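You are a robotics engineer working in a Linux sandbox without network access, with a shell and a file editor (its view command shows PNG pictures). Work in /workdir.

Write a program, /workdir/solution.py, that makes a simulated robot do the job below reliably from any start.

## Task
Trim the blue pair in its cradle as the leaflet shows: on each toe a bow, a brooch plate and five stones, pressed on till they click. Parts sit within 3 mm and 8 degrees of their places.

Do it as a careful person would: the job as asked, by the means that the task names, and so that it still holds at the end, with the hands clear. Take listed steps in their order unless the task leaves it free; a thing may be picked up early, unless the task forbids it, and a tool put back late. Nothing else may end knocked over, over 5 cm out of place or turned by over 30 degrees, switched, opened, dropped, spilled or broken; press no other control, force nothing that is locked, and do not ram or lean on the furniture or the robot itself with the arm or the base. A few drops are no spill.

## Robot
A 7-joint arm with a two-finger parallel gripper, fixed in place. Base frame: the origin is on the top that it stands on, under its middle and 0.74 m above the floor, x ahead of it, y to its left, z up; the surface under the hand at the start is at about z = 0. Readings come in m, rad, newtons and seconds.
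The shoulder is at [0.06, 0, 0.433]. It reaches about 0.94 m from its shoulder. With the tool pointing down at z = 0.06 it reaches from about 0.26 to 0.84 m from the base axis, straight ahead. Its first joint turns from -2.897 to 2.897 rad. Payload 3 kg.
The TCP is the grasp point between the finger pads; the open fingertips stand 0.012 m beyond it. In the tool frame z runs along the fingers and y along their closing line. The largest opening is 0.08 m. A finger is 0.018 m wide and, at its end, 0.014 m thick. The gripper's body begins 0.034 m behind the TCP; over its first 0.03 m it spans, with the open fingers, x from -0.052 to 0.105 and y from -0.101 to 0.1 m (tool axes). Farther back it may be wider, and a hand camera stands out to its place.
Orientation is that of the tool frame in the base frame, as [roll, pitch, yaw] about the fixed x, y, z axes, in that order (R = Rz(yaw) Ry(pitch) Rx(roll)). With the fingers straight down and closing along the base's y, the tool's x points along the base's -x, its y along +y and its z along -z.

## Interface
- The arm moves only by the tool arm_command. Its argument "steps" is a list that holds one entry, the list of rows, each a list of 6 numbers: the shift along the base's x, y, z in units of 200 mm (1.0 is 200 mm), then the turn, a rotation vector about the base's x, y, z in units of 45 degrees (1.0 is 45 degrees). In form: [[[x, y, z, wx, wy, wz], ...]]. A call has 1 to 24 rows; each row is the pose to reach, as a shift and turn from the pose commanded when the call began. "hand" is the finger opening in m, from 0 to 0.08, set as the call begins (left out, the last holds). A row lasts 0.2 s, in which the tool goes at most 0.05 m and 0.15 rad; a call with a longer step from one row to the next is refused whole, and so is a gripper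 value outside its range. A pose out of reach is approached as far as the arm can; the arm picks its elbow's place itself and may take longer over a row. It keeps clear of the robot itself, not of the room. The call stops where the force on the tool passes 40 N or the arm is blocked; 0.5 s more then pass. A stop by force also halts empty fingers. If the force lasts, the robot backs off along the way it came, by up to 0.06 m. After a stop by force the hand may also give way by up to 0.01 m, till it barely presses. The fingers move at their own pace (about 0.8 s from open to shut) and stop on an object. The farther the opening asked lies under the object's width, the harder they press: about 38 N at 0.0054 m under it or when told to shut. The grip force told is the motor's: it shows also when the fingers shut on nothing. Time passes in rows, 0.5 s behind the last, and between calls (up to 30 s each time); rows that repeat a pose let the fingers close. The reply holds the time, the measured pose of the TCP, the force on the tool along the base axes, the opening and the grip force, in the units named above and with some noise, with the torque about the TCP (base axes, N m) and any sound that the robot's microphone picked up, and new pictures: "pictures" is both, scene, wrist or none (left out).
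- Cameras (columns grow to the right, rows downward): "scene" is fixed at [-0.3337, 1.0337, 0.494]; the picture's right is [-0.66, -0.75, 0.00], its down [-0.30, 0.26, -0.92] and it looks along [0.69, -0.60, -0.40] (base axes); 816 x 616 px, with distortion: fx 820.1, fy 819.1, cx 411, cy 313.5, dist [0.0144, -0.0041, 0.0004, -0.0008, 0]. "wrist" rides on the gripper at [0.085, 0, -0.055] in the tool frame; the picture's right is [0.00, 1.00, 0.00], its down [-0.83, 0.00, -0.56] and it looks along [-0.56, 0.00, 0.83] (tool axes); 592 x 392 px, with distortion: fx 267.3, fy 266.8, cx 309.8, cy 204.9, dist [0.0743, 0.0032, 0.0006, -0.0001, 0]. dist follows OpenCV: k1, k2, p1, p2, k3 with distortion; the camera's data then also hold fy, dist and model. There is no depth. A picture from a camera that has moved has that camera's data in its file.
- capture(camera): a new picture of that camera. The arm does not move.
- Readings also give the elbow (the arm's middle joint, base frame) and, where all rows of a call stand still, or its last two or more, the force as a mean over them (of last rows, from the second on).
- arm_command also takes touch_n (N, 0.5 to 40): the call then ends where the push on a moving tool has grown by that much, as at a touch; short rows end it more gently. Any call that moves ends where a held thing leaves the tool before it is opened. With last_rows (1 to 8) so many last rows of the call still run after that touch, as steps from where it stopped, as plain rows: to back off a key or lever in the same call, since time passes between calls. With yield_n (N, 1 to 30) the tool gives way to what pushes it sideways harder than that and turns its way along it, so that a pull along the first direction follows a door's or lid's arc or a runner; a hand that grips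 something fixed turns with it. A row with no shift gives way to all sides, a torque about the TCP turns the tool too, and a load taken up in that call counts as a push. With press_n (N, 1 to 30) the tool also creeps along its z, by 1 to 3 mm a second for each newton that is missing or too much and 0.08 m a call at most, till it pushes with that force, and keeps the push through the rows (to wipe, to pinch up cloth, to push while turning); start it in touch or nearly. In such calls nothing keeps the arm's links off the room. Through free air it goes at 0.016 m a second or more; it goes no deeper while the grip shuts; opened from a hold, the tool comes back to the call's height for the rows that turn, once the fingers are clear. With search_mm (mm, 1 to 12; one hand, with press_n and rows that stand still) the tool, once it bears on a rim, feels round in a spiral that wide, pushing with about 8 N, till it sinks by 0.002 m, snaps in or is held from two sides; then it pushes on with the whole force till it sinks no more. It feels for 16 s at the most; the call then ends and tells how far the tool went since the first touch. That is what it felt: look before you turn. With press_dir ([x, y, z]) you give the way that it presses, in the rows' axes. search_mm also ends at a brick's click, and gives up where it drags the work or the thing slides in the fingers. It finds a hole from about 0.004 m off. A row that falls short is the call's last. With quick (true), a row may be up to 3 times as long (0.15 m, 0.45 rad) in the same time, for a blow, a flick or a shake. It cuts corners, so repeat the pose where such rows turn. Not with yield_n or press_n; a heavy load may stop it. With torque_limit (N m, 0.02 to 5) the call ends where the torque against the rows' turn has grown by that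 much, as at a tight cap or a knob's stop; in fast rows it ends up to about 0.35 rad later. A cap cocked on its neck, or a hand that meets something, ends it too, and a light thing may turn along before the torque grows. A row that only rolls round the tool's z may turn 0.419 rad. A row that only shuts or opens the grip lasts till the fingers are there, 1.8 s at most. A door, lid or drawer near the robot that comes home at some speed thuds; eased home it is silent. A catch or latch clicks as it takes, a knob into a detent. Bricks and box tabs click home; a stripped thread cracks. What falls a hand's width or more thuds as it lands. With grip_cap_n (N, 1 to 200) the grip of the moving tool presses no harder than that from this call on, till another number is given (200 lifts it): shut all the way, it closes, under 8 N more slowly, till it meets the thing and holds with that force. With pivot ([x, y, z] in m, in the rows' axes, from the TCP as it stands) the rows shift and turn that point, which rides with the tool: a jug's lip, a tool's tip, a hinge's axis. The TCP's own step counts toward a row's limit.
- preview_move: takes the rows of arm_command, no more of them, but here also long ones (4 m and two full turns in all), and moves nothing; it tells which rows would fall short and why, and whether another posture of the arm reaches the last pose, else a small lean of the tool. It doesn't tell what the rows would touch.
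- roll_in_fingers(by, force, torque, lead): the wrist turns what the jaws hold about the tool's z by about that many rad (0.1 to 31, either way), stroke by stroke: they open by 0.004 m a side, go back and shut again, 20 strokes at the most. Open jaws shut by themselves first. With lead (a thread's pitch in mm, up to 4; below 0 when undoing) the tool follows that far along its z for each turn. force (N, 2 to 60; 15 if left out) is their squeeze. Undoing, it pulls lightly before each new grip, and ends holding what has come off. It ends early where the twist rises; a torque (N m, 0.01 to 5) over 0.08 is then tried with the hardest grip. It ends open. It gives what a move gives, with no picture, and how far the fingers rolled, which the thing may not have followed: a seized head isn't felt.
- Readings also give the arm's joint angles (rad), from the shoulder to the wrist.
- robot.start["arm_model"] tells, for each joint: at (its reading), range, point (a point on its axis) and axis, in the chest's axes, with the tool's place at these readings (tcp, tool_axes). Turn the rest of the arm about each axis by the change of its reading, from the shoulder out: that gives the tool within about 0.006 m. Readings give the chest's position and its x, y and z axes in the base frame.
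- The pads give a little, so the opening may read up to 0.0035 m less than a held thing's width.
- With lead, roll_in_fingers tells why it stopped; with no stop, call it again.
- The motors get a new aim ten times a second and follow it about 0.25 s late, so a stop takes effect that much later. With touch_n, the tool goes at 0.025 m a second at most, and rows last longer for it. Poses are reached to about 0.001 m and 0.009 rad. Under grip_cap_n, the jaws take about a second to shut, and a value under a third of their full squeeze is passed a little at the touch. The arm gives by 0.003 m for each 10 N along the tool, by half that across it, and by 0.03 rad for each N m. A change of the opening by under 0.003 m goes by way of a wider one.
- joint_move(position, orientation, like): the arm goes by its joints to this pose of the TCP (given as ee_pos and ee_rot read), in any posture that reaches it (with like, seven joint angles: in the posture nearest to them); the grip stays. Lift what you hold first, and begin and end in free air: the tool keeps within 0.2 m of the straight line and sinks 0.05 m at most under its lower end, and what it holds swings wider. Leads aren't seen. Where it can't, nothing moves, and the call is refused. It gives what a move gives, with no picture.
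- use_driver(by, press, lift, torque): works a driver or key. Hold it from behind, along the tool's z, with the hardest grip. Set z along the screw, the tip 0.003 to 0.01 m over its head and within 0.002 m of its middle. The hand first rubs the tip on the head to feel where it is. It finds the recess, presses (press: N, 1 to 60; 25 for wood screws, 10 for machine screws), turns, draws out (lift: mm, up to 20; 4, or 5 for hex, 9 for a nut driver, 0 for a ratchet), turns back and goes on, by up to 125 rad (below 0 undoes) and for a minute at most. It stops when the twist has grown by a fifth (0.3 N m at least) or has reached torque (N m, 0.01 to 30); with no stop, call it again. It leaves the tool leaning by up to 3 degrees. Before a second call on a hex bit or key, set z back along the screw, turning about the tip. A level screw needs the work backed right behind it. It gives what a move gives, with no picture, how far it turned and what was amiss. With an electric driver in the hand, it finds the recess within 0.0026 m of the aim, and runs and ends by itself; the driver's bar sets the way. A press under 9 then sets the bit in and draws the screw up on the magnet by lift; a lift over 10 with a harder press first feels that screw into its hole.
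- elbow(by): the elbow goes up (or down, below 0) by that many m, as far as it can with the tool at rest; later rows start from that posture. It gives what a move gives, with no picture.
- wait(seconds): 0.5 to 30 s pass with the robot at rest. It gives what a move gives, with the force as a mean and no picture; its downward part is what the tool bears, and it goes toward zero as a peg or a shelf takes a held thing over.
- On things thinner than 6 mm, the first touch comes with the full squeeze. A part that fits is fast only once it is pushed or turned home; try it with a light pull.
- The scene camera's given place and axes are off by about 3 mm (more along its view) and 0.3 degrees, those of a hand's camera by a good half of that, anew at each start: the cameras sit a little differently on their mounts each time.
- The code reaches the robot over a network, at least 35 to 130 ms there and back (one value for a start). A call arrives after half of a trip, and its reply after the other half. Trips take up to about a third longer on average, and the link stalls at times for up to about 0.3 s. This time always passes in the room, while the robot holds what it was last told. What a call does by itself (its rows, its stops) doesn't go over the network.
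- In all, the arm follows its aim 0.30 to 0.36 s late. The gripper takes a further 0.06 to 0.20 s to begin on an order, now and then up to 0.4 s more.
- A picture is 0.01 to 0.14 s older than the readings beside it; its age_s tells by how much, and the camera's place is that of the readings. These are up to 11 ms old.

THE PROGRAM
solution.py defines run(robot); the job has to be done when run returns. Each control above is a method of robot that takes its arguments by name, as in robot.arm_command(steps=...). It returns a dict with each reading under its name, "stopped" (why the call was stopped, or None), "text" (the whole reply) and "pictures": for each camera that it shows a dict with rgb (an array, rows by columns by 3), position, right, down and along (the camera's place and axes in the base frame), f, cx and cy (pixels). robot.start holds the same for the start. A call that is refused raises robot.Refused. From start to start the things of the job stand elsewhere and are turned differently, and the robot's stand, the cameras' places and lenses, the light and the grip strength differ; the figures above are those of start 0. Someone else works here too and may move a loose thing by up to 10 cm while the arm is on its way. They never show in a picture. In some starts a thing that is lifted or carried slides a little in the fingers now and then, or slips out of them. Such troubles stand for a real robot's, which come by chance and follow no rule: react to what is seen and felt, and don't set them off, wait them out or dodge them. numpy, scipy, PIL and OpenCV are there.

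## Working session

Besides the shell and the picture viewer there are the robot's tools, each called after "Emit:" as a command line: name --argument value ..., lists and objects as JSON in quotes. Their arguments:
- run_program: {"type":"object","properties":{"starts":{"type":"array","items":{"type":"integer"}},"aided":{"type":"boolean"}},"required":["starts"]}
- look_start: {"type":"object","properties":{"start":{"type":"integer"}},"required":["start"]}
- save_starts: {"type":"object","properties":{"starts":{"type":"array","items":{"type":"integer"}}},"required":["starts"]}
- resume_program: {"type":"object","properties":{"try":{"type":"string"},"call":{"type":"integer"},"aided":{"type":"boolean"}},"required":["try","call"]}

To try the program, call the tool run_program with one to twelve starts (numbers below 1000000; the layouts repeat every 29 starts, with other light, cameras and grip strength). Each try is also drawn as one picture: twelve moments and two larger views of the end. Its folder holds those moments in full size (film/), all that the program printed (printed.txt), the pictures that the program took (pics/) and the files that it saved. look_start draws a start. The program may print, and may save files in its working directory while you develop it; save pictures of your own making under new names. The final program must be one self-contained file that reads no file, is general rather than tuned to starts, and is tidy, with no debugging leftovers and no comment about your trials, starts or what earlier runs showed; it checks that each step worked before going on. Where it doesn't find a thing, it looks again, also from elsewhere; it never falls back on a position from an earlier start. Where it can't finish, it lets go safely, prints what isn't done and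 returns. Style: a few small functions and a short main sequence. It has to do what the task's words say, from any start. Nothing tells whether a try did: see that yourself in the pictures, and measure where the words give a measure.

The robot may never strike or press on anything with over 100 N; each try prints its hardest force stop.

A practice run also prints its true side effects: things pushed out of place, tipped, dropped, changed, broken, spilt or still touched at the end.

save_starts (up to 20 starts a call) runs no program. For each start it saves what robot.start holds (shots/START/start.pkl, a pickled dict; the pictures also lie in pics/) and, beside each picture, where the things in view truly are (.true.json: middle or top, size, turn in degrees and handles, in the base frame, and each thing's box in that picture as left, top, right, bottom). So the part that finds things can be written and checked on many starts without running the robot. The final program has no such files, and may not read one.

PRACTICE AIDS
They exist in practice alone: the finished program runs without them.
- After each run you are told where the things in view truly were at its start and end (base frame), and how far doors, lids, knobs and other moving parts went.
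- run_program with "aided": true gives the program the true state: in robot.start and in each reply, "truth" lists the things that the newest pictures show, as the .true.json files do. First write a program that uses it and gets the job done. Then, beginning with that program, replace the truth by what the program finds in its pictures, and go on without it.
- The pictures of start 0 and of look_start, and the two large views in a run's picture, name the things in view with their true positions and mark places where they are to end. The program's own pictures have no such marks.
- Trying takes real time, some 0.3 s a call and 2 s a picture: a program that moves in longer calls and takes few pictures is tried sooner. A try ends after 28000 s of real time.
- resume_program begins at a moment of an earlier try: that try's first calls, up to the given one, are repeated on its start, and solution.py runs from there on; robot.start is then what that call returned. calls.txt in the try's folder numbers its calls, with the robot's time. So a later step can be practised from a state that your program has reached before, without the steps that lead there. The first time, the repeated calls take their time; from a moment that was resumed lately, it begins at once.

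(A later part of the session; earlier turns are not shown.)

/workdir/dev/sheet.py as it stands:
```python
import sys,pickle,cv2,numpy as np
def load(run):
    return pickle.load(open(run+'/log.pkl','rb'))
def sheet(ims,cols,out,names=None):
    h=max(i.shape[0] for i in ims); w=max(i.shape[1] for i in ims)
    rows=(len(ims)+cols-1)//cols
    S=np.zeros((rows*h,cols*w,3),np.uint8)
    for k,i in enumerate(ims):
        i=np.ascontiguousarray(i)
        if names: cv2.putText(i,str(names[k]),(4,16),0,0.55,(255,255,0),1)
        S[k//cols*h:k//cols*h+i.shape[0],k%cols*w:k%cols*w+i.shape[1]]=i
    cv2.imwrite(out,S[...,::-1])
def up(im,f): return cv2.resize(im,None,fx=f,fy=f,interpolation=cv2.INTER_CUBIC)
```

```bash
cd /workdir && sed -n 560,1262p solution.py | head -c 29500
```

```text
    return -1 if 180 + lean - forearm < LEAST_BEND else 0


def polar(hand):
    """Azimuth, radius, height, twist, pitch and roll."""
    x, y, _ = hand[:3, 3] - SHOULDER
    azimuth, (yaw, pitch, roll) = np.degrees(np.arctan2(y, x)), angles(hand)
    return np.array([azimuth, np.hypot(x, y), hand[2, 3], yaw - azimuth, pitch, roll])


def from_polar(azimuth, radius, z, twist, pitch, roll):
    """That pose, drawn in or pushed out as far as the arm's reach asks."""
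    outward = np.array([np.cos(np.radians(azimuth)), np.sin(np.radians(azimuth)), 0])
    hand = pose(*(SHOULDER + radius * outward)[:2], z, azimuth + twist, pitch, roll)
    for _ in range(100):
        excess = overreach(hand)
        if not excess:
            break
        hand[:3, 3] -= 2 * excess * outward
    return hand


def above(hand, height):
    """A pose so much higher, and farther out where the arm is too cramped to rise straight."""
    return from_polar(*polar(raised(hand, height)))


def spaced(corners, stride):
    """Polar poses that lead from corner to corner, round the robot, at most a stride apart."""
    line = [corners[0]]
    for start, end in zip(corners, corners[1:]):
        change = end - start
        way = np.hypot(np.radians(change[0]) * max(start[1], end[1]), norm(change[1:3]))
        count = int(max(way, 5 * norm([change[0] + change[3], *change[4:]])) / stride) + 1
        line += [start + change * (k + 1) / count for k in range(count)]
    return np.array(line)


def straight(start, end, stride=36.0):
    count = int(max(norm(end[:3, 3] - start[:3, 3]) / stride, norm(turn_between(start, end)) / 8.3))
    return [blend(start, end, (k + 1) / (count + 1)) for k in range(count + 1)]


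class Arm:
    """The robot's controls in terms of absolute hand poses."""

    def __init__(self, robot):
        self.robot = robot
        self.clicks = 0                             # stones heard to snap on, less any that popped
        self.load, self.load_bias = None, pose()    # the held part, and how it seemed misplaced
        self.note(robot.start)
        self.start = self.aim = self.place
        self.mount = inv(self.place) @ View.given_eye(robot.start['pictures']['wrist'])

    def note(self, reply):
        tool = Rotation.from_euler('xyz', reply['ee_rot']).as_matrix()
        self.place = frame(tool * (-1, 1, -1), 1000 * np.array(reply['ee_pos']))
        self.width = 1000 * reply['grip_width']
        self.wrist = -np.degrees(reply['joint angles'][6])
        self.contorted = abs(reply['joint angles'][2]) > 1.2 or abs(reply['joint angles'][4]) > 2
        self.force = np.array(reply['wrist_force'], float)
        heard = ' '.join(line for line in reply['text'].splitlines() if line.startswith('heard'))
        self.clicks += heard.count('snap') + heard.count('click') - heard.count('pop')
        self.reply = reply

    def load_parts(self):
        """Points on each box of what the fingers hold, in the hand's frame."""
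        load = self.load
        boxes = load.kind.solid if load else ()
        return [apply(load.local, skin([block], 4 + load.kind.radius / 8)) for block in boxes]

    def view(self, blanked=True):
        """The wrist's latest picture, by default without the fingers and what they hold."""
        view = View(self.reply['pictures']['wrist'], self.place @ self.mount)
        for points in (*fingers(self.width), *self.load_parts()) if blanked else ():
            view.hide(apply(self.place, points))
        return view

    def polar(self, hand):
        """Polar pose with the twist by which the wrist gets there."""
        values = polar(hand)
        nearest = wrapped(values[3], self.wrist - 180)
        values[3] = nearest if TWIST[0] < nearest < TWIST[1] else wrapped(nearest, -135)
        return values

    def effort(self, hand):
        """How unwelcome a pose is, for the wrist's way and strain and for nearness to the base."""
        _, radius, _, twist, _, _ = self.polar(hand)
        strain = abs(twist - np.clip(twist, *EASY_TWIST))
        return abs(twist - self.wrist) / 120 + strain / 8 + max(0, 320 - radius) / 30

    def rows(self, path):
        rows, last = [], np.zeros(3)
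        for hand in path:
            turn = turn_between(self.aim, hand)
            last = min(turn, turn * (1 - 360 / max(norm(turn), 1e-6)), key=lambda t: norm(t - last))
            rows.append([*(hand[:3, 3] - self.aim[:3, 3]) / 200, *last / 45])
        return [np.array(rows).tolist()]

    def can_follow(self, path):
        path = path[::-1][::1 + len(path) // 24][::-1]
        return 'fall short' not in self.robot.preview_move(steps=self.rows(path))['text']

    def follow(self, path, opening=None, picture=False, **options):
        """Go through the poses; False where something ended the motion early."""
        if opening is not None:
            options['hand'] = opening / 1000
        legs = zip([self.aim, *path], path)
        path = [row for start, end in legs for row in straight(start, end, 49)]
        chunks = -(-len(path) // 24)
        for k in range(chunks):
            part = path[k * len(path) // chunks:(k + 1) * len(path) // chunks]
            pictures = 'wrist' if picture and k == chunks - 1 else 'none'
            self.note(self.robot.arm_command(steps=self.rows(part), pictures=pictures, **options))
            ended = bool(self.reply['stopped']) or 'out of reach' in self.reply['text']
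            self.aim = self.place if ended or 'press_n' in options else part[-1]
            if ended:
                return False
        return True

    def travel(self, path, opening=None, picture=False):
        """Follow a path through free air and come to rest."""
        if not self.follow(path + [path[-1]] * 2, opening, picture):
            raise Setback(f"the arm was stopped: {self.reply['stopped'] or 'out of reach'}")
        self.mind_load()
        strayed = norm(self.place[:3, 3] - self.aim[:3, 3]) > 2.5
        self.aim = blend(self.aim, self.place, 1 if strayed else 0.25)

    @property
    def lost_load(self):
        return self.load is not None and self.width < 4

    def mind_load(self):
        if self.lost_load:
            raise Setback(f'the {self.load.kind.name} has slipped out')

    def home_in(self, goal, weights=(1, 1, 0), tries=2):
        """Correct what is left between the hand and a pose that it has gone to."""
        for _ in range(tries):
            if norm((self.place - goal)[:3, 3] * weights) > 0.8:
                self.aim = blend(self.aim, self.place, 0.5)
                self.travel(straight(self.aim, goal))

    def ease(self, keep=0.0):
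        """Give way until the hand presses on nothing, but for a downward push to keep."""
        self.follow([self.aim] * 2)
        excess = self.force - (0, 0, np.clip(self.force[2], 0, keep))
        if norm(excess) > 3:
            self.follow([pose(*GIVE * excess) @ self.aim] * 3)
        self.aim = self.place

    def feel_to(self, goal, force, stride=2.0):
        """Go slowly towards a pose; False if the hand met that force first."""
        arrived = self.follow(straight(self.aim, goal, stride), touch_n=force)
        self.mind_load()
        return arrived

    def press(self, force, **search):
        """Push down until the hand sinks no more."""
        for _ in range(4):
            height, clicks = self.place[2, 3], self.clicks
            self.follow([self.aim] * 6, press_n=force, press_dir=[0, 0, -1], **search)
            self.mind_load()
            if search or self.clicks > clicks or height - self.place[2, 3] < 1.5:
                break

    def rise(self, height, picture=False):
        self.travel(straight(self.aim, raised(self.aim, height), 10), picture=picture)

    def grip(self, opening, picture=False):
        self.follow([self.aim] * 2, opening, picture)

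    def open_up(self):
        opening = min(80, self.width + 10)
        if not self.follow([self.aim] * 2, opening):
            self.follow([raised(self.aim, 1)] * 2, opening)

    def reset_posture(self, hand):
        """Go to a pose in free air so that elbow and forearm end in the arm's plane."""
        azimuth, _, _, twist, _, _ = np.radians(self.polar(hand))
        tool = Rotation.from_matrix(hand[:3, :3] * (-1, 1, -1)).as_euler('xyz')
        with suppress(self.robot.Refused):
            if abs(self.reply['joint angles'][4]) > 0.4:
                self.note(self.robot.elbow(by=0.4))
            self.note(self.robot.joint_move(position=(hand[:3, 3] / 1000).tolist(),
                                            orientation=tool.tolist(),
                                            like=[azimuth, 0, 0, 2.5, 0, 0.6, -twist]))
        self.aim = self.place


# ---------------------------------------------------------------- moving about the bench

ROOM = Kind('table and robot stand', MAT.shape,
            [box((-2000, 2000), (-2000, 2000), (-50, 0)), box((-210, 155), (-125, 220), (0, 102)),
             pillar(*SHOULDER[:2], 105, (0, 540))])
HEARSAY = 0.36              # score of a thing that is not in sight where it last was
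MARGINS = np.array([0, 4, 8, 14, 24, 34])   # room that a way may keep from the things
STRIDE = 18.5               # between the poses at which a way is checked; a row takes two


class Bench:
    """The arm, the things known to be on the table, and collision-free moves among them."""

    def __init__(self, robot):
        self.arm = Arm(robot)
        self.things = [Thing(ROOM, pose())]
        self.barren = []    # points that have yielded nothing, or nothing more
        self.failed = []    # poses in which the hand got no grip

    def loose(self, *kinds):
        return [thing for thing in self.things if thing.kind in kinds and thing.parent is None]

    def riders(self, host):
        """What sits on a thing, and what sits on that."""
        direct = [thing for thing in self.things if thing.parent is host]
        return direct + [rider for thing in direct for rider in self.riders(thing)]

    def forget(self, things):
        self.things = [thing for thing in self.things if thing not in things]

    def doubts(self, point):
        return sum(norm(spot[:2] - point[:2]) < 15 for spot in self.barren)

    def floor(self, point, trimmings=False):
        """Height of the surface on which something would lie at a point."""
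        tops, fixed = [0.0], [thing for thing in self.things if isinstance(thing.parent, Thing)]
        for thing in self.loose(MAT, RACK, CRADLE) + fixed * trimmings:
            boxes = thing.kind.solid
            under = gaps(boxes, apply(inv(thing.place), point))[0] < 0
            tops += list(thing.place[2, 3] + (boxes[:, 2] + boxes[:, 5])[under])
        return round(float(max(tops)), 1)

    @contextmanager
    def expecting(self, things):
        """Reckon for a while with things that are not there yet."""
        self.things += things
        try:
            yield
        finally:
            self.forget(things)

    def obstacles(self, ignored=()):
        return [thing for thing in self.things
                if thing not in ignored and thing.parent is not self.arm and thing.score > HEARSAY]

    def gauge(self, ignored=(), most=5.0):
        """A function that tells how far points keep from the obstacles: in all, and sideways."""
        solids = [(inv(thing.place), thing.kind.solid) for thing in self.obstacles(ignored)]
        bounds = [apply(thing.place, thing.kind.corners) for thing in self.obstacles(ignored)]
        lows = np.array([corners.min((0, 1)) for corners in bounds]) - 2 * most
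        highs = np.array([corners.max((0, 1)) for corners in bounds]) + 2 * most

        def clearance(points):
            least, sideways = most, most
            for k in np.flatnonzero(((points.max(0) > lows) & (points.min(0) < highs)).all(1)):
                near = points[points[:, 2] < highs[k, 2]]
                near = near[((near > lows[k]) & (near < highs[k])).all(1)]
                if len(near):
                    plan, height = gaps(solids[k][1], apply(solids[k][0], near))
                    least = np.maximum(plan, height).min(initial=least)
                    sideways = plan[height < 0.3].min(initial=sideways)
            return least, sideways
        return clearance

    def sight_room(self, point, view, ignored=()):
        """How far the line from a point towards a camera keeps from the obstacles."""
        ray = view.eye[:3, 3] - point
        return self.gauge(ignored)(point + np.outer(np.arange(0, 250, 4), ray / norm(ray)))[0]

    def relief(self):
        """A function that tells how far points must rise to keep each margin from the obstacles."""
        def cells(points):
            return np.rint(points[:, :2] / 2 + 600).astype(np.int32)

        tops = np.zeros((1200, 1200), np.float32)
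        blocks = [corners for thing in self.obstacles()
                  for corners in apply(thing.place, thing.kind.corners)]
        for corners in sorted(blocks, key=lambda corners: corners[:, 2].max()):
            cv2.fillConvexPoly(tops, cv2.convexHull(cells(corners)), corners[:, 2].max())
        maps = np.dstack([cv2.dilate(tops, np.ones((m + 1, m + 1))) + int(m) for m in MARGINS])

        def rises(points):
            column, row = np.clip(cells(points), 0, 1199).T
            return np.maximum((maps[row, column] - points[:, 2:]).max(0), 0)
        return rises

    def moving_points(self, opening=None, loaded=True):
        """The hand and its load, in the hand's frame."""
        load = self.arm.load_parts() if loaded else ()
        return np.vstack([BODY, *fingers(opening or self.arm.width), *load])

    def courses(self, goal):
        """Corners of the ways to a pose: direct, wide of the base and, loaded, round the toes."""
        start, end = self.arm.polar(self.arm.aim), self.arm.polar(goal)
        detours = [[]]
        if apart(self.arm.aim, goal) > 60 or abs(end[3] - start[3]) > 30:
            detours += [[((start[0] + end[0]) / 2, 450)]] * (int(min(start[1], end[1])) < 400)
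            for cradle in self.loose(CRADLE) if self.arm.load else ():
                side = apply(inv(cradle.place), goal[:3, 3])[1]
                front, left, right = (polar(cradle.place @ pose(-165, y))[:2]
                                      for y in (side, -160, 160))
                detours += [[front], [left], [right], [left, front], [right, front]]
        for detour in detours:
            plan = np.array([start[:2], *detour, end[:2]])
            way = np.cumsum(np.r_[0, norm(np.diff(plan, axis=0) * (7, 1), axis=1) + 1])
            corners = start + np.outer(way / way[-1], end - start)
            corners[:, :2] = plan
            if self.arm.load:
                corners[:, 2] = min(start[2], end[2])
            yield corners

    def route(self, goal, opening=None):
        """Rows that lead to a pose with room to spare; a load is kept low."""
        arm, rises = self.arm, self.relief()
        points = self.moving_points(max(opening or 0, arm.width))
        start, end = arm.polar(arm.aim), arm.polar(goal)

        def headroom(values, margin):
            hand = from_polar(*values)
            lifts = rises(apply(hand, points))
            shortage = np.maximum(margin - MARGINS, 0) + np.maximum(lifts - 280, 0)
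            over_shoe = bool(arm.load) and rises(hand[None, :3, 3] * (1, 1, 0))[0] > ALOFT
            k = np.argmin(shortage + lifts / 40)
            return shortage[k] + 6 * over_shoe, values[2] + min(lifts[k], 280)

        least, best = np.inf, None
        for corners in self.courses(goal):
            line = spaced(corners, STRIDE)
            inward = np.minimum(np.arange(len(line)), np.arange(len(line))[::-1])
            margins = np.minimum(4 + 5 * inward, 24 if arm.load else 34)
            for _ in range(2):
                shortage, line[:, 2] = np.array(list(map(headroom, line, margins))).T
            line[[0, -1], 2] = np.maximum(line[[0, -1], 2], (start[2], end[2]))
            height = ndimage.maximum_filter1d(line[:, 2], 3)
            line[:, 2] = np.minimum(np.maximum.accumulate(height),
                                    np.maximum.accumulate(height[::-1])[::-1])
            cost = (1 + shortage + np.maximum(0, 320 - line[:, 1]) / 25
                    + (line[:, 2] / (80 if arm.load else 400)) ** 2).sum()
            if cost < least:
                least, best = cost, line
        up, down = spaced([start, best[0]], 2 * STRIDE), spaced([best[-1], end], 2 * STRIDE)
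        across = spaced([*best[:-1:2], best[-1]], 2.2 * STRIDE)
        climbs, sinks = best[0, 2] > start[2] + 1, best[-1, 2] > end[2] + 1
        rows = [*up[1:]] * int(climbs) + [*across[int(not climbs):]] + [*down] * int(sinks)
        return [from_polar(*values) for values in rows]

    def withdraw(self):
        """Back away upwards into an easy posture. A wrist that has turned over leans to rise."""
        arm = self.arm
        rest = from_polar(polar(arm.aim)[0], 450, 330, 45, 0, 0)
        arm.follow(self.route(rest))
        if arm.contorted and arm.place[2, 3] < 240:
            outward = pose(*arm.aim[:3, 3], polar(arm.aim)[0])
            arm.follow([raised(outward @ pose(pitch=-30) @ inv(outward) @ arm.aim, 120)])
        if arm.place[2, 3] > 200:
            arm.reset_posture(rest)

    def go(self, goal, opening=None, picture=False):
        path = self.route(goal, opening)
        if not self.arm.can_follow(path):
            self.withdraw()
            path = self.route(goal, opening)
        self.arm.travel(path, opening, picture)

    def ranked(self, options, least, ample, ignored=(), loaded=False):
        """Those (cost, hand pose, opening) that are in reach and free, the best first.

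        The hand must keep the least clearance, and should keep an ample one sideways.
        """
        clearance, queue = self.gauge(ignored, ample), []
        points = cache(lambda opening: self.moving_points(opening, loaded))
        for number, (cost, hand, _) in enumerate(options):
            if not overreach(hand):
                heappush(queue, (cost + self.arm.effort(hand), number, False))
        while queue:
            cost, number, checked = heappop(queue)
            _, hand, opening = options[number]
            if checked:
                yield cost, hand, opening
                continue
            room, sideways = clearance(apply(hand, points(opening)))
            if room >= least:
                heappush(queue, (cost + 12 * (1 - sideways / ample) ** 2, number, True))

    def choose(self, ranked, purpose):
        """The first of some ranked options that the arm can really take: hand pose and opening."""
        for _, hand, opening in islice(ranked, 12):
            _, radius, _, twist, _, _ = self.arm.polar(hand)
            plain = tilt(hand) < 3 and radius > 350 and EASY_TWIST[0] < twist < EASY_TWIST[1]
            if plain or self.arm.can_follow(self.route(hand)):
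                return hand, opening
        raise NoRoom(f'the hand finds no room to {purpose}')

    def look(self, point, height, slant, yaw=None, lean=0, sides=(0,)):
        """The wrist's view of a point from a height above it, a slant off the vertical."""
        if self.arm.contorted and not self.arm.load:
            self.withdraw()
        options, opening = [], None if self.arm.load else 80
        for turn, tip, extra, side in product(range(0, 360, 15), (0, 12, -12, 25),
                                              (1, 1.25, 1.6, 2.2), sides):
            eye = np.array([-height * np.tan(np.radians(slant)), side, height])
            hand = (pose(*point, (yaw or 0) + turn, tip) @ pose(*extra * eye, pitch=lean)
                    @ pose(*-self.arm.mount[:3, 3]))
            astray = 0 if yaw is None else abs(wrapped(turn)) / 15
            options.append((astray + abs(tip) / 8 + 10 * (extra - 1), hand, opening))
        hand, _ = self.choose(self.ranked(options, 8, 15, loaded=True), 'look')
        self.go(hand, opening, picture=True)
        return self.arm.view()


# ---------------------------------------------------------------- finding things

CLOSE = 100                 # height from which small parts are looked at
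ALOFT = 55                  # what lies higher than this lies on a shoe
WORK_AREA = (400, 620)      # about the middle of the mat
STATIONS = list(product((-230, 70), (-340, 0, 340)))


def matches(views, kind, about, reach, least, yaws=None):
    """Where the views show a kind of thing, as (score, pose, view), the best first."""
    step, yaws = max(kind.step, 3), kind.yaws if yaws is None else yaws
    found = [(score, place, view) for view in views
             for score, place in scan(view, kind.shape, about, reach, step, yaws, least)]
    return sorted(found, key=lambda match: -match[0])


def find(views, kind, about, reach, yaws=None):
    """The pose of the one large thing of a kind."""
    for _, place, _ in matches(views, kind, about, reach, 0.2, yaws)[:3]:
        place, quality = fit(kind.shape, place, views, (10, 10, 0, 2), 2 * kind.step)
        if quality > 0.4:
            return place
    raise Setback(f'the {kind.name} is not in view')


def find_mat(views, about):
    place = find(views, MAT, about, (450, 450))
    return place if place[:2, 0] @ place[:2, 3] > 0 else place @ pose(yaw=180)


def centre_mat(views, place):
    """Slide the mat lengthwise to where it covers most of its own colour."""
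    grid, alike = plan_grid(raised(place, MAT_TOP), (170, 960), 8), 0
    for view in views:
        rgb = view.colours(view.project(grid))
        own = np.nanpercentile(rgb[:, 60:-60], 30, axis=(0, 1))
        difference = norm(rgb - rgb.mean(-1, keepdims=True) * own / own.mean(), axis=-1)
        unlike = difference / 0.2 + np.abs(rgb.mean(-1) - own.mean())
        alike += np.nan_to_num(np.clip(1.5 - unlike / own.mean(), -0.3, 0.7)).sum(0)
    cover = np.convolve(alike, np.ones(972 // 8), 'same')
    return fit(MAT.shape, place @ pose(y=8 * cover.argmax() - 960), views, (10, 10, 0, 2), 16)[0]


def overviews(bench, mat):
    return [bench.look(mat[:3, 3], 600, 5, heading(mat), lean) for lean in (30, 14)]


def views_round(bench, point, height, slant):
    azimuth = polar(pose(*point))[0]
    return [bench.look(point, height, slant, azimuth + twist) for twist in (-70, 45, 160)]


def towards_camera(view, point, rise):
    """The point that is so much higher on the same line of sight."""
    ray = view.eye[:3, 3] - point
    return point + ray * rise / ray[2]


def note_lead(bench, kind, score, place, view):
    """Note a match as a loose thing, unless something known holds that spot or hides it."""
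    point = place[:3, 3]
    floor = bench.floor(point)
    middle = towards_camera(view, point, floor + 0.7 * kind.height * (kind in STONES) - point[2])
    if bench.sight_room(np.r_[middle[:2], floor + 5], view) > 3.5:
        doubt = bench.doubts(middle) + (kind in STONES and floor > MAT_TOP)
        bench.things.append(Thing(kind, pose(*middle[:2], floor, heading(place)), None,
                                  score * 0.3 ** doubt))


def take_stock(bench, views):
    """Replace what is known of the loose things by what some wide views show."""
    for thing in bench.loose(MAT, LEAFLET):
        thing.seen_at(fit(thing.kind.shape, thing.place, views, (3, 3, 0, 0.3), 8)[0])
    mat, cradle = bench.loose(MAT)[0].place, bench.loose(CRADLE)[0]
    place = find(views, CRADLE, raised(mat, MAT_TOP), WORK_AREA)
    if np.abs(place - cradle.place).max() > 6 or abs(angles(inv(place) @ cradle.place)[0]) > 2:
        cradle.seen_at(place)
    earlier = [thing for thing in bench.loose(*FLATS, *STONES) if thing.score >= HEARSAY]
    bench.forget(bench.loose(RACK, *SHOES, *FLATS, *STONES))
    for kinds, level, most in ((SHOES, 9, 1), ([RACK], 9, 1), ([BOW], 18, 2), ([PLATE], 18, 2)):
        found = [(kind, *match) for kind in kinds
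                 for match in matches(views, kind, raised(mat, level), WORK_AREA, 0.4)]
        for kind, *match in sorted(found, key=lambda match: -match[1]):
            known = sum(thing.kind is kind for thing in bench.things)
            if known < most + sum(thing.score < 0.3 for thing in bench.loose(kind)):
                note_lead(bench, kind, *match)
    for kind, colour, weight in ((GREEN_STONE, GREEN, 1), (PINK_STONE, PINK, 1),
                                 (PINK_STONE, GOLD, 0.4)):
        found = [(weight * score, place, view) for view in views
                 for score, place in spots(view, colour, raised(mat, 18), WORK_AREA, 0.25 / weight)]
        for match in sorted(found, key=lambda match: -match[0]):
            note_lead(bench, kind, *match)
    for thing in earlier:
        if all(norm(thing.middle - seen.middle) > 20 or seen.score < HEARSAY
               for seen in bench.loose(thing.kind)):
            bench.things.append(Thing(thing.kind, thing.place, None, HEARSAY))


def survey(bench, closely=False):
    mat = bench.loose(MAT)[0].place
    if closely:
        views = [bench.look(apply(mat, (x, y, MAT_TOP)), 330, 15, lean=12) for x, y in STATIONS]
    else:
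        views = overviews(bench, mat)
    take_stock(bench, views)


def calibrate(bench):
    """Find how the wrist camera really sits, by looking at the cradle from three sides."""
    arm, cradle = bench.arm, bench.loose(CRADLE)[0]
    views = views_round(bench, cradle.middle, 190, 30)
    place = cradle.place
    for reach in (7, 2):
        place, quality = fit(CRADLE.shape, place, views, (5, 5, 0.5, 2), reach,
                             mount_slack=(3, 3, 3, 0.3, 0.3, 0.3))
    if quality < 0.45:
        raise Setback('the cradle was not seen clearly')
    cradle.seen_at(place)
    bench.barren += [*apply(place, STICKERS)]
    arm.mount = inv(arm.place) @ views[-1].eye


def bearing(arm):
    """A guess at the work's azimuth: between the hand's start and where the room's camera aims."""
    eye = View.given_eye(arm.robot.start['pictures']['scene'])
    aim = apply(eye, (0, 0, -eye[2, 3] / eye[2, 2]))
    return (polar(arm.start)[0] + polar(pose(*aim))[0]) / 2


def explore(bench, attempt):
    """Find the mat, the leaflet, the cradle and the parts."""
    azimuth = bearing(bench.arm) + (0, 35, -35)[attempt % 3]
    ahead = pose(*SHOULDER[:2], yaw=azimuth) @ pose(380)
    mat = find_mat([bench.look(ahead[:3, 3], 650, 3, azimuth, 26)], ahead)
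    for _ in range(2):
        guess, views = mat, overviews(bench, mat)
        mat = centre_mat(views, find_mat(views, guess))
        if apart(mat, guess) < 40:
            break
    leaflet = find(views[1:], LEAFLET, mat @ pose(200), (40, 400), yaws=[0])
    cradle = find(views, CRADLE, raised(mat, MAT_TOP), WORK_AREA)
    bench.things[1:] = [Thing(MAT, mat), Thing(LEAFLET, leaflet), Thing(CRADLE, cradle)]
    take_stock(bench, views)
    calibrate(bench)
    survey(bench)


def sightings(bench, view, kinds, point, reach):
    """The loose small parts that a close view shows about a point, the clearest first."""
    def levels(centre, spread):
        return {bench.floor(centre + (x, y, 0), trimmings)
                for x, y in product((-spread, 0, spread), repeat=2)
                for trimmings in {False, bool(point[2] > ALOFT)}}

    found = []
    for kind, level in product(kinds, levels(point, reach / 2) | levels(point, 5)):
        for shape, yaws, rest in [(kind.shape, kind.yaws, pose()), *kind.fallen]:
            for score, place in scan(view, shape, pose(*point[:2], level), (reach, reach),
                                     kind.step / 1.5, yaws, 0.5, close=True)[:4]:
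                place, quality = fit(shape, place, [view], (2, 2, 0, 8), 2.5)
                wary = level > ALOFT or bench.doubts(place[:3, 3])
                if score + quality > (1.5 if wary else 1.15) and level in levels(place[:3, 3], 4):
                    found.append(Thing(kind, place @ rest, None, score + quality))
    distinct = [thing for thing in bench.things if thing.kind in kinds and thing.parent]
    for thing in sorted(found, key=lambda thing: -thing.score):
        alone = all(norm(thing.middle - seen.middle) > 1.8 * thing.kind.radius for seen in distinct)
        if alone and bench.sight_room(thing.middle + (0, 0, 5), view, bench.loose(*kinds)) > -3:
            distinct.append(thing)
    return [thing for thing in distinct if thing.parent is None]


def examine_small(bench, lead):
    """Put what a close look shows in the place of a lead and of its neighbours.

    Off the mat, where unknown things may stand, the hand keeps high until a part has shown.
    """
    kinds, point = STONES if lead.kind in STONES else [lead.kind], lead.middle
    for height in [1.7 * CLOSE] * (bench.floor(point) < MAT_TOP) + [CLOSE]:
        view = bench.look(point, height, 20)
        for thing in bench.loose(MAT, RACK):
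            thing.seen_at(fit(thing.kind.shape, thing.place, [view], (1.5, 1.5, 0, 0.2), 4)[0])
        found = sightings(bench, view, kinds, point, 40)
        if not found:
            break
    bench.forget([thing for thing in bench.loose(*kinds) if norm(thing.middle - point) < 33
                  or any(norm(thing.middle - seen.middle) < 18 for seen in found)])
    bench.things += found
    return [thing for thing in found if norm(thing.middle - point) < 25]


def leaning_pose(views, kind, point):
    """The pose, at any height and tilt, that fits a part best near a point, and how well."""
    seeds = [pose(*towards_camera(view, place[:3, 3], rise), heading(place), pitch, roll)
             for _, place,
```

```bash
cd /workdir && sed -n 560,1262p solution.py | tail -c +29501; ls dev; cat dev/lib.py dev/log.py dev/b.sh dev/ed.py; python3 - <<'E'
import cv2, numpy as np
d='/workdir/runs/040_start441/pics/'
ims=[cv2.imread(d+f'{n:03d}_wrist.png') for n in (42,44,47,50,59,63)]
cv2.imwrite('/workdir/dev/m441.png',np.vstack([np.hstack(ims[i:i+2]) for i in (0,2,4)]))
E
```

```text
 view in matches(views, kind, pose(*point), (80, 80), 0.25)[:5]
             for rise in (-10, 0, 10, 20)
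             for pitch, roll in ((0, 0), (30, 0), (-30, 0), (0, 30), (0, -30))]
    fits = [(pose(*point), 0)] + [fit(kind.shape, seed, views, (5, 5, 5, 8, 12, 12), 7)
                                  for seed in seeds]
    return max((fit(kind.shape, place, views, (3, 3, 3, 5, 8, 8), 4)
                for place, _ in nlargest(8, fits, key=itemgetter(1))), key=itemgetter(1))


def blank_out(views, things):
    for view, thing in product(views, things):
        for corners in apply(thing.place, thing.kind.corners):
            view.hide(corners)


def examine_flat(bench, lead):
    """Like examine_small; a bow or plate that does not lie level is looked at from three sides."""
    kind, found = lead.kind, examine_small(bench, lead)
    if any(thing.score > 1.55 for thing in found):
        return found
    point = np.r_[lead.middle[:2], max(bench.floor(lead.middle) + 12, lead.middle[2] - 12)]
    views = views_round(bench, point, 140, 12)
    blank_out(views, [thing for thing in bench.things if thing.kind is kind and thing.parent])
    place, quality = leaning_pose(views, kind, point)
    if quality < 0.55 or tilt(place) > 50:
        return found
    bench.forget([thing for thing in bench.loose(kind) if apart(thing.place, place) < 25])
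    bench.things.append(Thing(kind, place, None, 1 + quality))
    return bench.things[-1:]


def askew(bench, part):
    """How far a bow or plate is turned on its post."""
    return wrapped(4 * (heading(part.place) - heading(bench.loose(CRADLE)[0].place))) / 4


def note_on_post(part, place):
    """A bow or plate can only turn on its post: where it has shifted, its shoe has."""
    shoe = part.parent if part.kind is BOW else part.parent.parent
    shoe.seen_at(pose(*(place - part.place)[:3, 3]) @ shoe.place)
    part.seen_at(place)


def check_host(bench, host, views):
    """Measure where the cradle, or a part on it, is. A plate's stones help; a bow's plate hides."""
    riders, on_post = bench.riders(host), host.kind in FLATS
    stones = riders if host.kind is PLATE else []
    shape = np.vstack([host.kind.shape] + [moved(one.kind.shape, one.local) for one in stones])
    if host.kind is BOW:
        blank_out(views, riders)
    yaws = np.array([-8, 0, 8]) - askew(bench, host) if on_post else [0]
    slack = (2, 2, 0, 4 if on_post else 1)
    place, quality = max((fit(shape, host.place @ pose(yaw=yaw), views, slack, 4) for yaw in yaws),
                         key=itemgetter(1))
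    if quality < 0.3:
        raise Setback(f'the {host.kind.name} is not where it was')
    if on_post:
        note_on_post(host, place)
    elif host.kind is not CRADLE or apart(place, host.place) > 1.5:
        host.seen_at(place)


def inspect(bench, host):
    if host.kind is CRADLE:
        view = bench.look(host.middle, 220, 20)
    else:
        view = bench.look(np.r_[host.place[:2, 3], bench.floor(host.place[:3, 3], True) - 10],
                          CLOSE, 18)
    check_host(bench, host, [view])


def shoe_views(bench, place):
    return [bench.look(apply(place, (55, 0, 45)), 150, slant, heading(place)) for slant in (22, 38)]


def fit_shoe(views, kind, place):
    found = matches(views, kind, place, (25, 25), 0.4, yaws=range(-16, 17, 2))
    place = fit(kind.shape, found[0][1] if found else place, views, (4, 4, 4, 3, 3, 2), 6)[0]
    return fit(kind.shape, place, views, (2, 2, 2, 2, 2, 2))


def examine_shoe(bench, lead):
    """Put what a close look shows in the place of a lead: which shoe it is and how it stands."""
    views = shoe_views(bench, lead.place)
    fits = {kind: fit_shoe(views, kind, lead.place) for kind in SHOES}
    kind = max(SHOES, key=lambda kind: fits[kind][1] + 0.05 * (kind is lead.kind))
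    place, quality = fits[kind]
    if quality < 0.5:
        return []
    for other in bench.loose(kind):
        other.kind = lead.kind
    floors = {bench.floor(apply(place, (x, y, 0))) for x, y in ((0, -25), (0, 25), (158, 0))}
    level = pose(*place[:2, 3], max(floors), heading(place))
    level, match = fit(kind.shape, level, views, (3, 3, 0, 2), 5)
    lead.kind, lead.local = kind, level if len(floors) == 1 and match > quality - 0.15 else place
    return [lead]


def locate(bench, kind):
    """A loose part of a kind, as a close look has just shown it."""
a1.py
a2.py
a3.py
a4.py
a5.py
a6.py
b.sh
base.py
cam.py
chk.py
chk2.py
creep.py
creep2.py
e1.py
e10.py
e2.py
e27.py
e28.py
e29.py
e3.py
e4.py
e5.py
e6.py
e7.py
e8.py
e9.py
ed.py
exp_flip.py
exp_play.py
fit0.py
inject.py
inject2.py
inject3.py
inject4.py
j.py
last.py
last_035.png
last_039.png
last_040.png
lib.py
lint.py
log.py
m004.npy
m1.py
m2.py
m3.py
m4.py
m5.py
m6.py
n1.py
n2.py
n3.py
n4.py
n5.py
o.sh
only_shoes.py
s1.py
s2.py
s3.py
s4.py
sheet.py
solution_040.py
t035.txt
t039.txt
t040.txt
t1.py
t10.py
t11.py
t2.py
t3.py
t4.py
t5.py
t6.py
t7.py
t8.py
t9.py
u1.py
u2.py
u3.py
u4.py
u5.py
u6.py
u7.py
u8.py
v134.png
v418.png
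v418b.png
w1.py
w2.py
w3.py
w4.py
w5.py
w6.py
x1.py
x2.py
x3.py
x4.py
x5.py
y1.py
y2.py
y3.py
z1.py
z10.py
z11.py
z12.py
z13.py
z14.py
z15.py
z16.py
z17.py
z18.py
z2.py
z3.py
z4.py
z5.py
z6.py
z7.py
z8.py
z9.py
import sys,glob,pickle,json,time
sys.path.insert(0,'/workdir/dev')
from sheet import sheet,up,load
exec(''.join(open(f).read() for f in sorted(glob.glob('/workdir/src/[a-z]_*.py'))))
np.set_printoptions(precision=1,suppress=True,linewidth=200)
def six(p): return np.r_[p[:3,3],angles(p)]
def draw(view,items,f=1,gain=1.0):
    im=np.ascontiguousarray(np.clip(up(view.rgb,f)*gain,0,255).astype(np.uint8))
    for shape,place in items:
        eye = apply(inv(place), view.eye[:3, 3])
        points = silhouette(shape, eye)
        for u in (view.project(apply(place,points))+0.5)*f-0.5:
            if abs(u).max()<5000: cv2.circle(im,(int(u[0]*16),int(u[1]*16)),16,(0,255,255),-1,cv2.LINE_AA,4)
    return im
def table_frame(i):
    T=json.load(open(f'/workdir/shots/{i%29}/pics/000_scene.true.json'))['things']
    b=[1000*np.array(t['centre']) for t in T if 'bow' in t['name']]; p=[1000*np.array(t['centre']) for t in T if 'plate' in t['name']]
    u=p[1]-b[0]; a=45*round(np.degrees(np.arctan2(u[1],u[0]))/45); F=pose(yaw=a)
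    o=inv(F)@np.r_[b[0],1]; return F@pose(0,50*round((o[1]-580)/50)),T
class Rec:
    def __init__(s,run):
        s.log=pickle.load(open(f'/workdir/runs/{run}/tap.pkl','rb')); s.start=s.full(s.log[0][2]); s.arm=Arm(s); s.truth=s.start.get('truth')
    def full(s,r):
        r=dict(r); r['pictures']={k:dict(p,rgb=cv2.imdecode(p['rgb'],1)) for k,p in r['pictures'].items()}; return r
    def view(s,k):
        r=s.full(s.log[k][2]); s.arm.note(r); v=View(r['pictures']['wrist'],s.arm.place@s.arm.mount); v.hand=s.arm.place; v.k=k; v.kw=s.log[k][1]; return v
    def tagged(s,t): return [s.view(k) for k,l in enumerate(s.log) if l[1].get('tag')==t]
    def shots(s): return [k for k,l in enumerate(s.log) if k and 'wrist' in l[2]['pictures']]
R10=['010_start%d'%i for i in (30,32,42,44,54,57,55,37)]
def truths(T):
    out=[]
    for t in T:
        c = 1000*np.array(t['centre']); z = 1000*t['foot_top_z'][0]
        if 'cradle' in t['name']: out.append(Thing(CRADLE, pose(c[0], c[1], 9, t['yaw']+90)))
        elif 'shoe' in t['name']: out.append(Thing(LEFT_SHOE if 'left' in t['name'] else RIGHT_SHOE, pose(c[0], c[1], z, t['yaw']-90) @ pose(-56)))
        elif 'bow' in t['name']: out.append(Thing(BOW, pose(c[0], c[1], z, t['yaw']+90)))
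        elif 'plate' in t['name']: out.append(Thing(PLATE, pose(c[0], c[1], z, t['yaw'])))
        else: out.append(Thing(PINK_STONE if 'pink' in t['name'] else GREEN_STONE, pose(c[0], c[1], z)))
    return out
def err(kind,P,TT):
    t=min((t for t in TT if t.kind is kind),key=lambda t:apart(t.place,P)); e=six(inv(t.place)@P); e[3]=wrapped(e[3],-kind.symmetry/2)%kind.symmetry if 0 else (e[3]+kind.symmetry/2)%kind.symmetry-kind.symmetry/2; return e
def calib(r,verbose=False):
    TT=truths(r.truth); c=[t for t in TT if t.kind is CRADLE][0]
    vs=r.tagged('cradle'); m0=r.arm.mount
    P,q=fit(CRADLE.shape,c.place@pose(2,-2,0,0.5),vs,(5,5,1,2),6,mount_slack=(3,3,3,0.3,0.3,0.3))
    P,q=fit(CRADLE.shape,P,vs,(5,5,1,2),2,mount_slack=(3,3,3,0.3,0.3,0.3))
    r.arm.mount=inv(vs[-1].hand)@vs[-1].eye
    if verbose: print('calib',six(inv(m0)@r.arm.mount).round(2).tolist(),'cradle err',err(CRADLE,P,TT).round(2).tolist(),round(q,2))
    return TT
def crop(v,items,at,half=45,f=4,gain=1.3):
    im=draw(v,items,f,gain); u=(v.project(np.asarray(at)[None])[0]*f).astype(int)
    im=cv2.copyMakeBorder(im,*(half*f,)*4,cv2.BORDER_CONSTANT); u=np.clip(u,0,np.array(v.rgb.shape[1::-1])*f-1)
    return im[u[1]:u[1]+2*half*f,u[0]:u[0]+2*half*f]
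def show(run,ks=None,f=1,cols=3,out='v/a.png',box=None,gain=1.0):
    r=Rec(run); ims=[]; names=[]
    for k in (ks if ks is not None else r.shots()):
        v=r.view(k); fits=r.log[k][1].get('fits',[])
        if fits: v.eye=fits[-1][5]
        im=draw(v,[(x[1].astype(float),x[3]) for x in fits if x[4]>0.55 or x[0]!='sightings'],f,gain)
        if box: im=im[int(box[1]*f):int(box[3]*f),int(box[0]*f):int(box[2]*f)]
        ims.append(im); names.append(k)
    sheet(ims,cols,out,names)


# ---- dev logging
import warnings as _w; _w.simplefilter('ignore')
import pickle as _pk, sys as _sys, time as _time, functools as _ft
_out = None; _tap = None
def _say(*a):
    _out.write(f"[{len(_tap.log)-1} {_tap.log[-1][2].get('t', 0):.0f}] " + ' '.join(str(x) for x in a) + '\n'); _out.flush()
def _six(p): return np.round(np.r_[p[:3, 3], angles(p)], 1).tolist()
class _Tap:
    def __init__(s, robot):
        s._r = robot; s.start = robot.start; s.Refused = robot.Refused; s.log = [('start', {}, s._slim(robot.start))]; s.n = 0
    @staticmethod
    def _slim(r):
        r = dict(r); P = r.get('pictures') or {}
        r['pictures'] = {k: dict(p, rgb=cv2.imencode('.png', p['rgb'])[1]) for k, p in P.items()}
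        if 'truth' in r: r['text'] = '\n'.join(l for l in r['text'].split('\n') if not l.startswith('truth'))
        return r
    def __getattr__(s, name):
        def call(**kw):
            r = getattr(s._r, name)(**kw); s.log.append((name, kw, s._slim(r)))
            if name == 'arm_command':
                x = [l[:110] for l in r['text'].split('\n') if l.startswith(('heard', 'the tool went', 'out of reach'))]
                if r['stopped'] or x or 'press_n' in kw: _say('    .', (r['stopped'] or '')[:70], x, 'z', round(1000 * r['ee_pos'][2], 1), 'F', r['wrist_force'], 'w', r['grip_width'])
            elif name == 'preview_move' and 'fall short' in r['text']: _say('    preview', r['text'][:100].replace('\n', ' '))
            elif name in ('joint_move', 'elbow'): _say('   ', name, s.log[-2][2].get('joint angles'), r['joint angles'])
            return r
        return call
def _trace(name, show):
    f = globals()[name]
    @_ft.wraps(f)
    def g(*a, **k):
        t = _time.process_time()
        try: r = f(*a, **k)
        except Setback as e:
            if not getattr(e, 'said', 0): _say('SETBACK in', name, e); e.said = 1
            raise
        m = show(r, *a, **k)
        if m is not None: _say(name, m, f'({_time.process_time()-t:.0f}s)' if _time.process_time() - t > 2 else '')
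        return r
    globals()[name] = g
def _things(b, *a): return '; '.join(f'{t.kind.name[:5]} {np.round(t.place[:3,3]).astype(int).tolist()} {heading(t.place):.0f} s{t.score:.2f}' for t in b.things[1:] if t.parent is None and t.score > 0.36)
_depth = [0]
_fit = fit
def fit(shape, place, views, slack, *a, **k):
    r = _fit(shape, place, views, slack, *a, **k); who = _sys._getframe(1).f_code.co_name
    _tap.log[-1][1].setdefault('fits', []).append((who, shape.astype(np.float32), place, r[0], r[1], views[-1].eye))
    if who not in ('sightings', 'examine_small', 'leaning_pose', '<listcomp>', '<genexpr>'): _say('   fit', who, _six(inv(place) @ r[0]), f'q{r[1]:.2f}')
    return r
_trace('take_stock', lambda r, b, v: _things(b))
_trace('calibrate', lambda r, b: _six(b.arm.mount))
_trace('sightings', lambda r, *a: [(t.kind.name[:5], np.round(t.middle, 1).tolist(), round(tilt(t.place)), round(float(t.score), 2)) for t in r])
_trace('locate', lambda r, b, k: (k.name, _six(r.place)))
_trace('pick', lambda r, b, p, s=None: (_six(inv(p.local)), 'w', round(b.arm.width, 1), 'polar', np.round(b.arm.polar(b.arm.place)).tolist(), 'grip', b.arm.reply['grip_force']))
_trace('check_load', lambda r, a: ('SLID', _six(inv(a.load.local))) if r else None)
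for _n in ('verify_shoe', 'verify_trimming'): _trace(_n, lambda r, b, p, s: 'FAILED' if r is None else _six(inv(s.host.part.place) @ r))
_trace('set_down', lambda r, b: _six(b.arm.place))
_trace('seat', lambda r, b, s: (_six(s), 'hand', _six(b.arm.place), 'twist', round(b.arm.wrist)))
_trace('do_step', lambda r, b, s, a: 'DONE %d %s' % (sum(x.part is not None for x in s), b.things and [x.name for x in s if x.part][-1]))
_off = lambda b, p: np.round((inv(b.loose(CRADLE)[0].place)[:3, :3] @ (p.place - due_place(b, p))[:3, 3])[:2], 1).tolist()
_trace('set_true', lambda r, b, p, l: (p.kind.name, round(float(askew(b, p)), 1), _off(b, p), 'F', b.arm.force.tolist())); _trace('straighten', lambda r, b, P, l, m, a: ([round(float(askew(b, p)), 1) for p in P], [_off(b, p) for p in P[2:]])); _trace('push_home', lambda r, b, s: (s.kind.name, b.arm.clicks))
_trace('hemmed_in', lambda r, b, s, h: _six(s.place) if r else None); _trace('explore', lambda r, b, a: 'DONE'); _trace('recover', lambda r, b: ''); _trace('survey', lambda r, b, **k: None)
_run = run
def run(robot):
    global _out, _tap
    _out = open('out.txt', 'w'); _tap = _Tap(robot)
    globals()['print'] = lambda *a: _say('PRINT', *a) if str(a[0]).startswith('Setback') else _sys.stdout.write(' '.join(map(str, a))[:70] + '\n')
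    try: _run(_tap)
    finally:
        _pk.dump(_tap.log, open('tap.pkl', 'wb')); print('cpu', round(_time.process_time()), 'calls', len(_tap.log))
cd /workdir; cat src/[a-z]_*.py "$@" > solution.py; python3 -m py_compile solution.py && python3 -m pyflakes solution.py 2>/dev/null; rm -rf __pycache__
def sub(f,a,b,n=1):
    s=open(f).read(); assert s.count(a)>=1,(f,a); open(f,'w').write(s.replace(a,b) if n==0 else s.replace(a,b,n))
def between(f,a,b,new):
    s=open(f).read(); i=s.index(a); j=s.index(b,i+1) if b else len(s); open(f,'w').write(s[:i]+new+s[j:])
A,B,C,D,E_,F,G,H=['/workdir/src/'+x for x in('a_geometry.py','b_vision.py','c_things.py','d_arm.py','e_bench.py','f_find.py','g_handle.py','h_main.py')]
```

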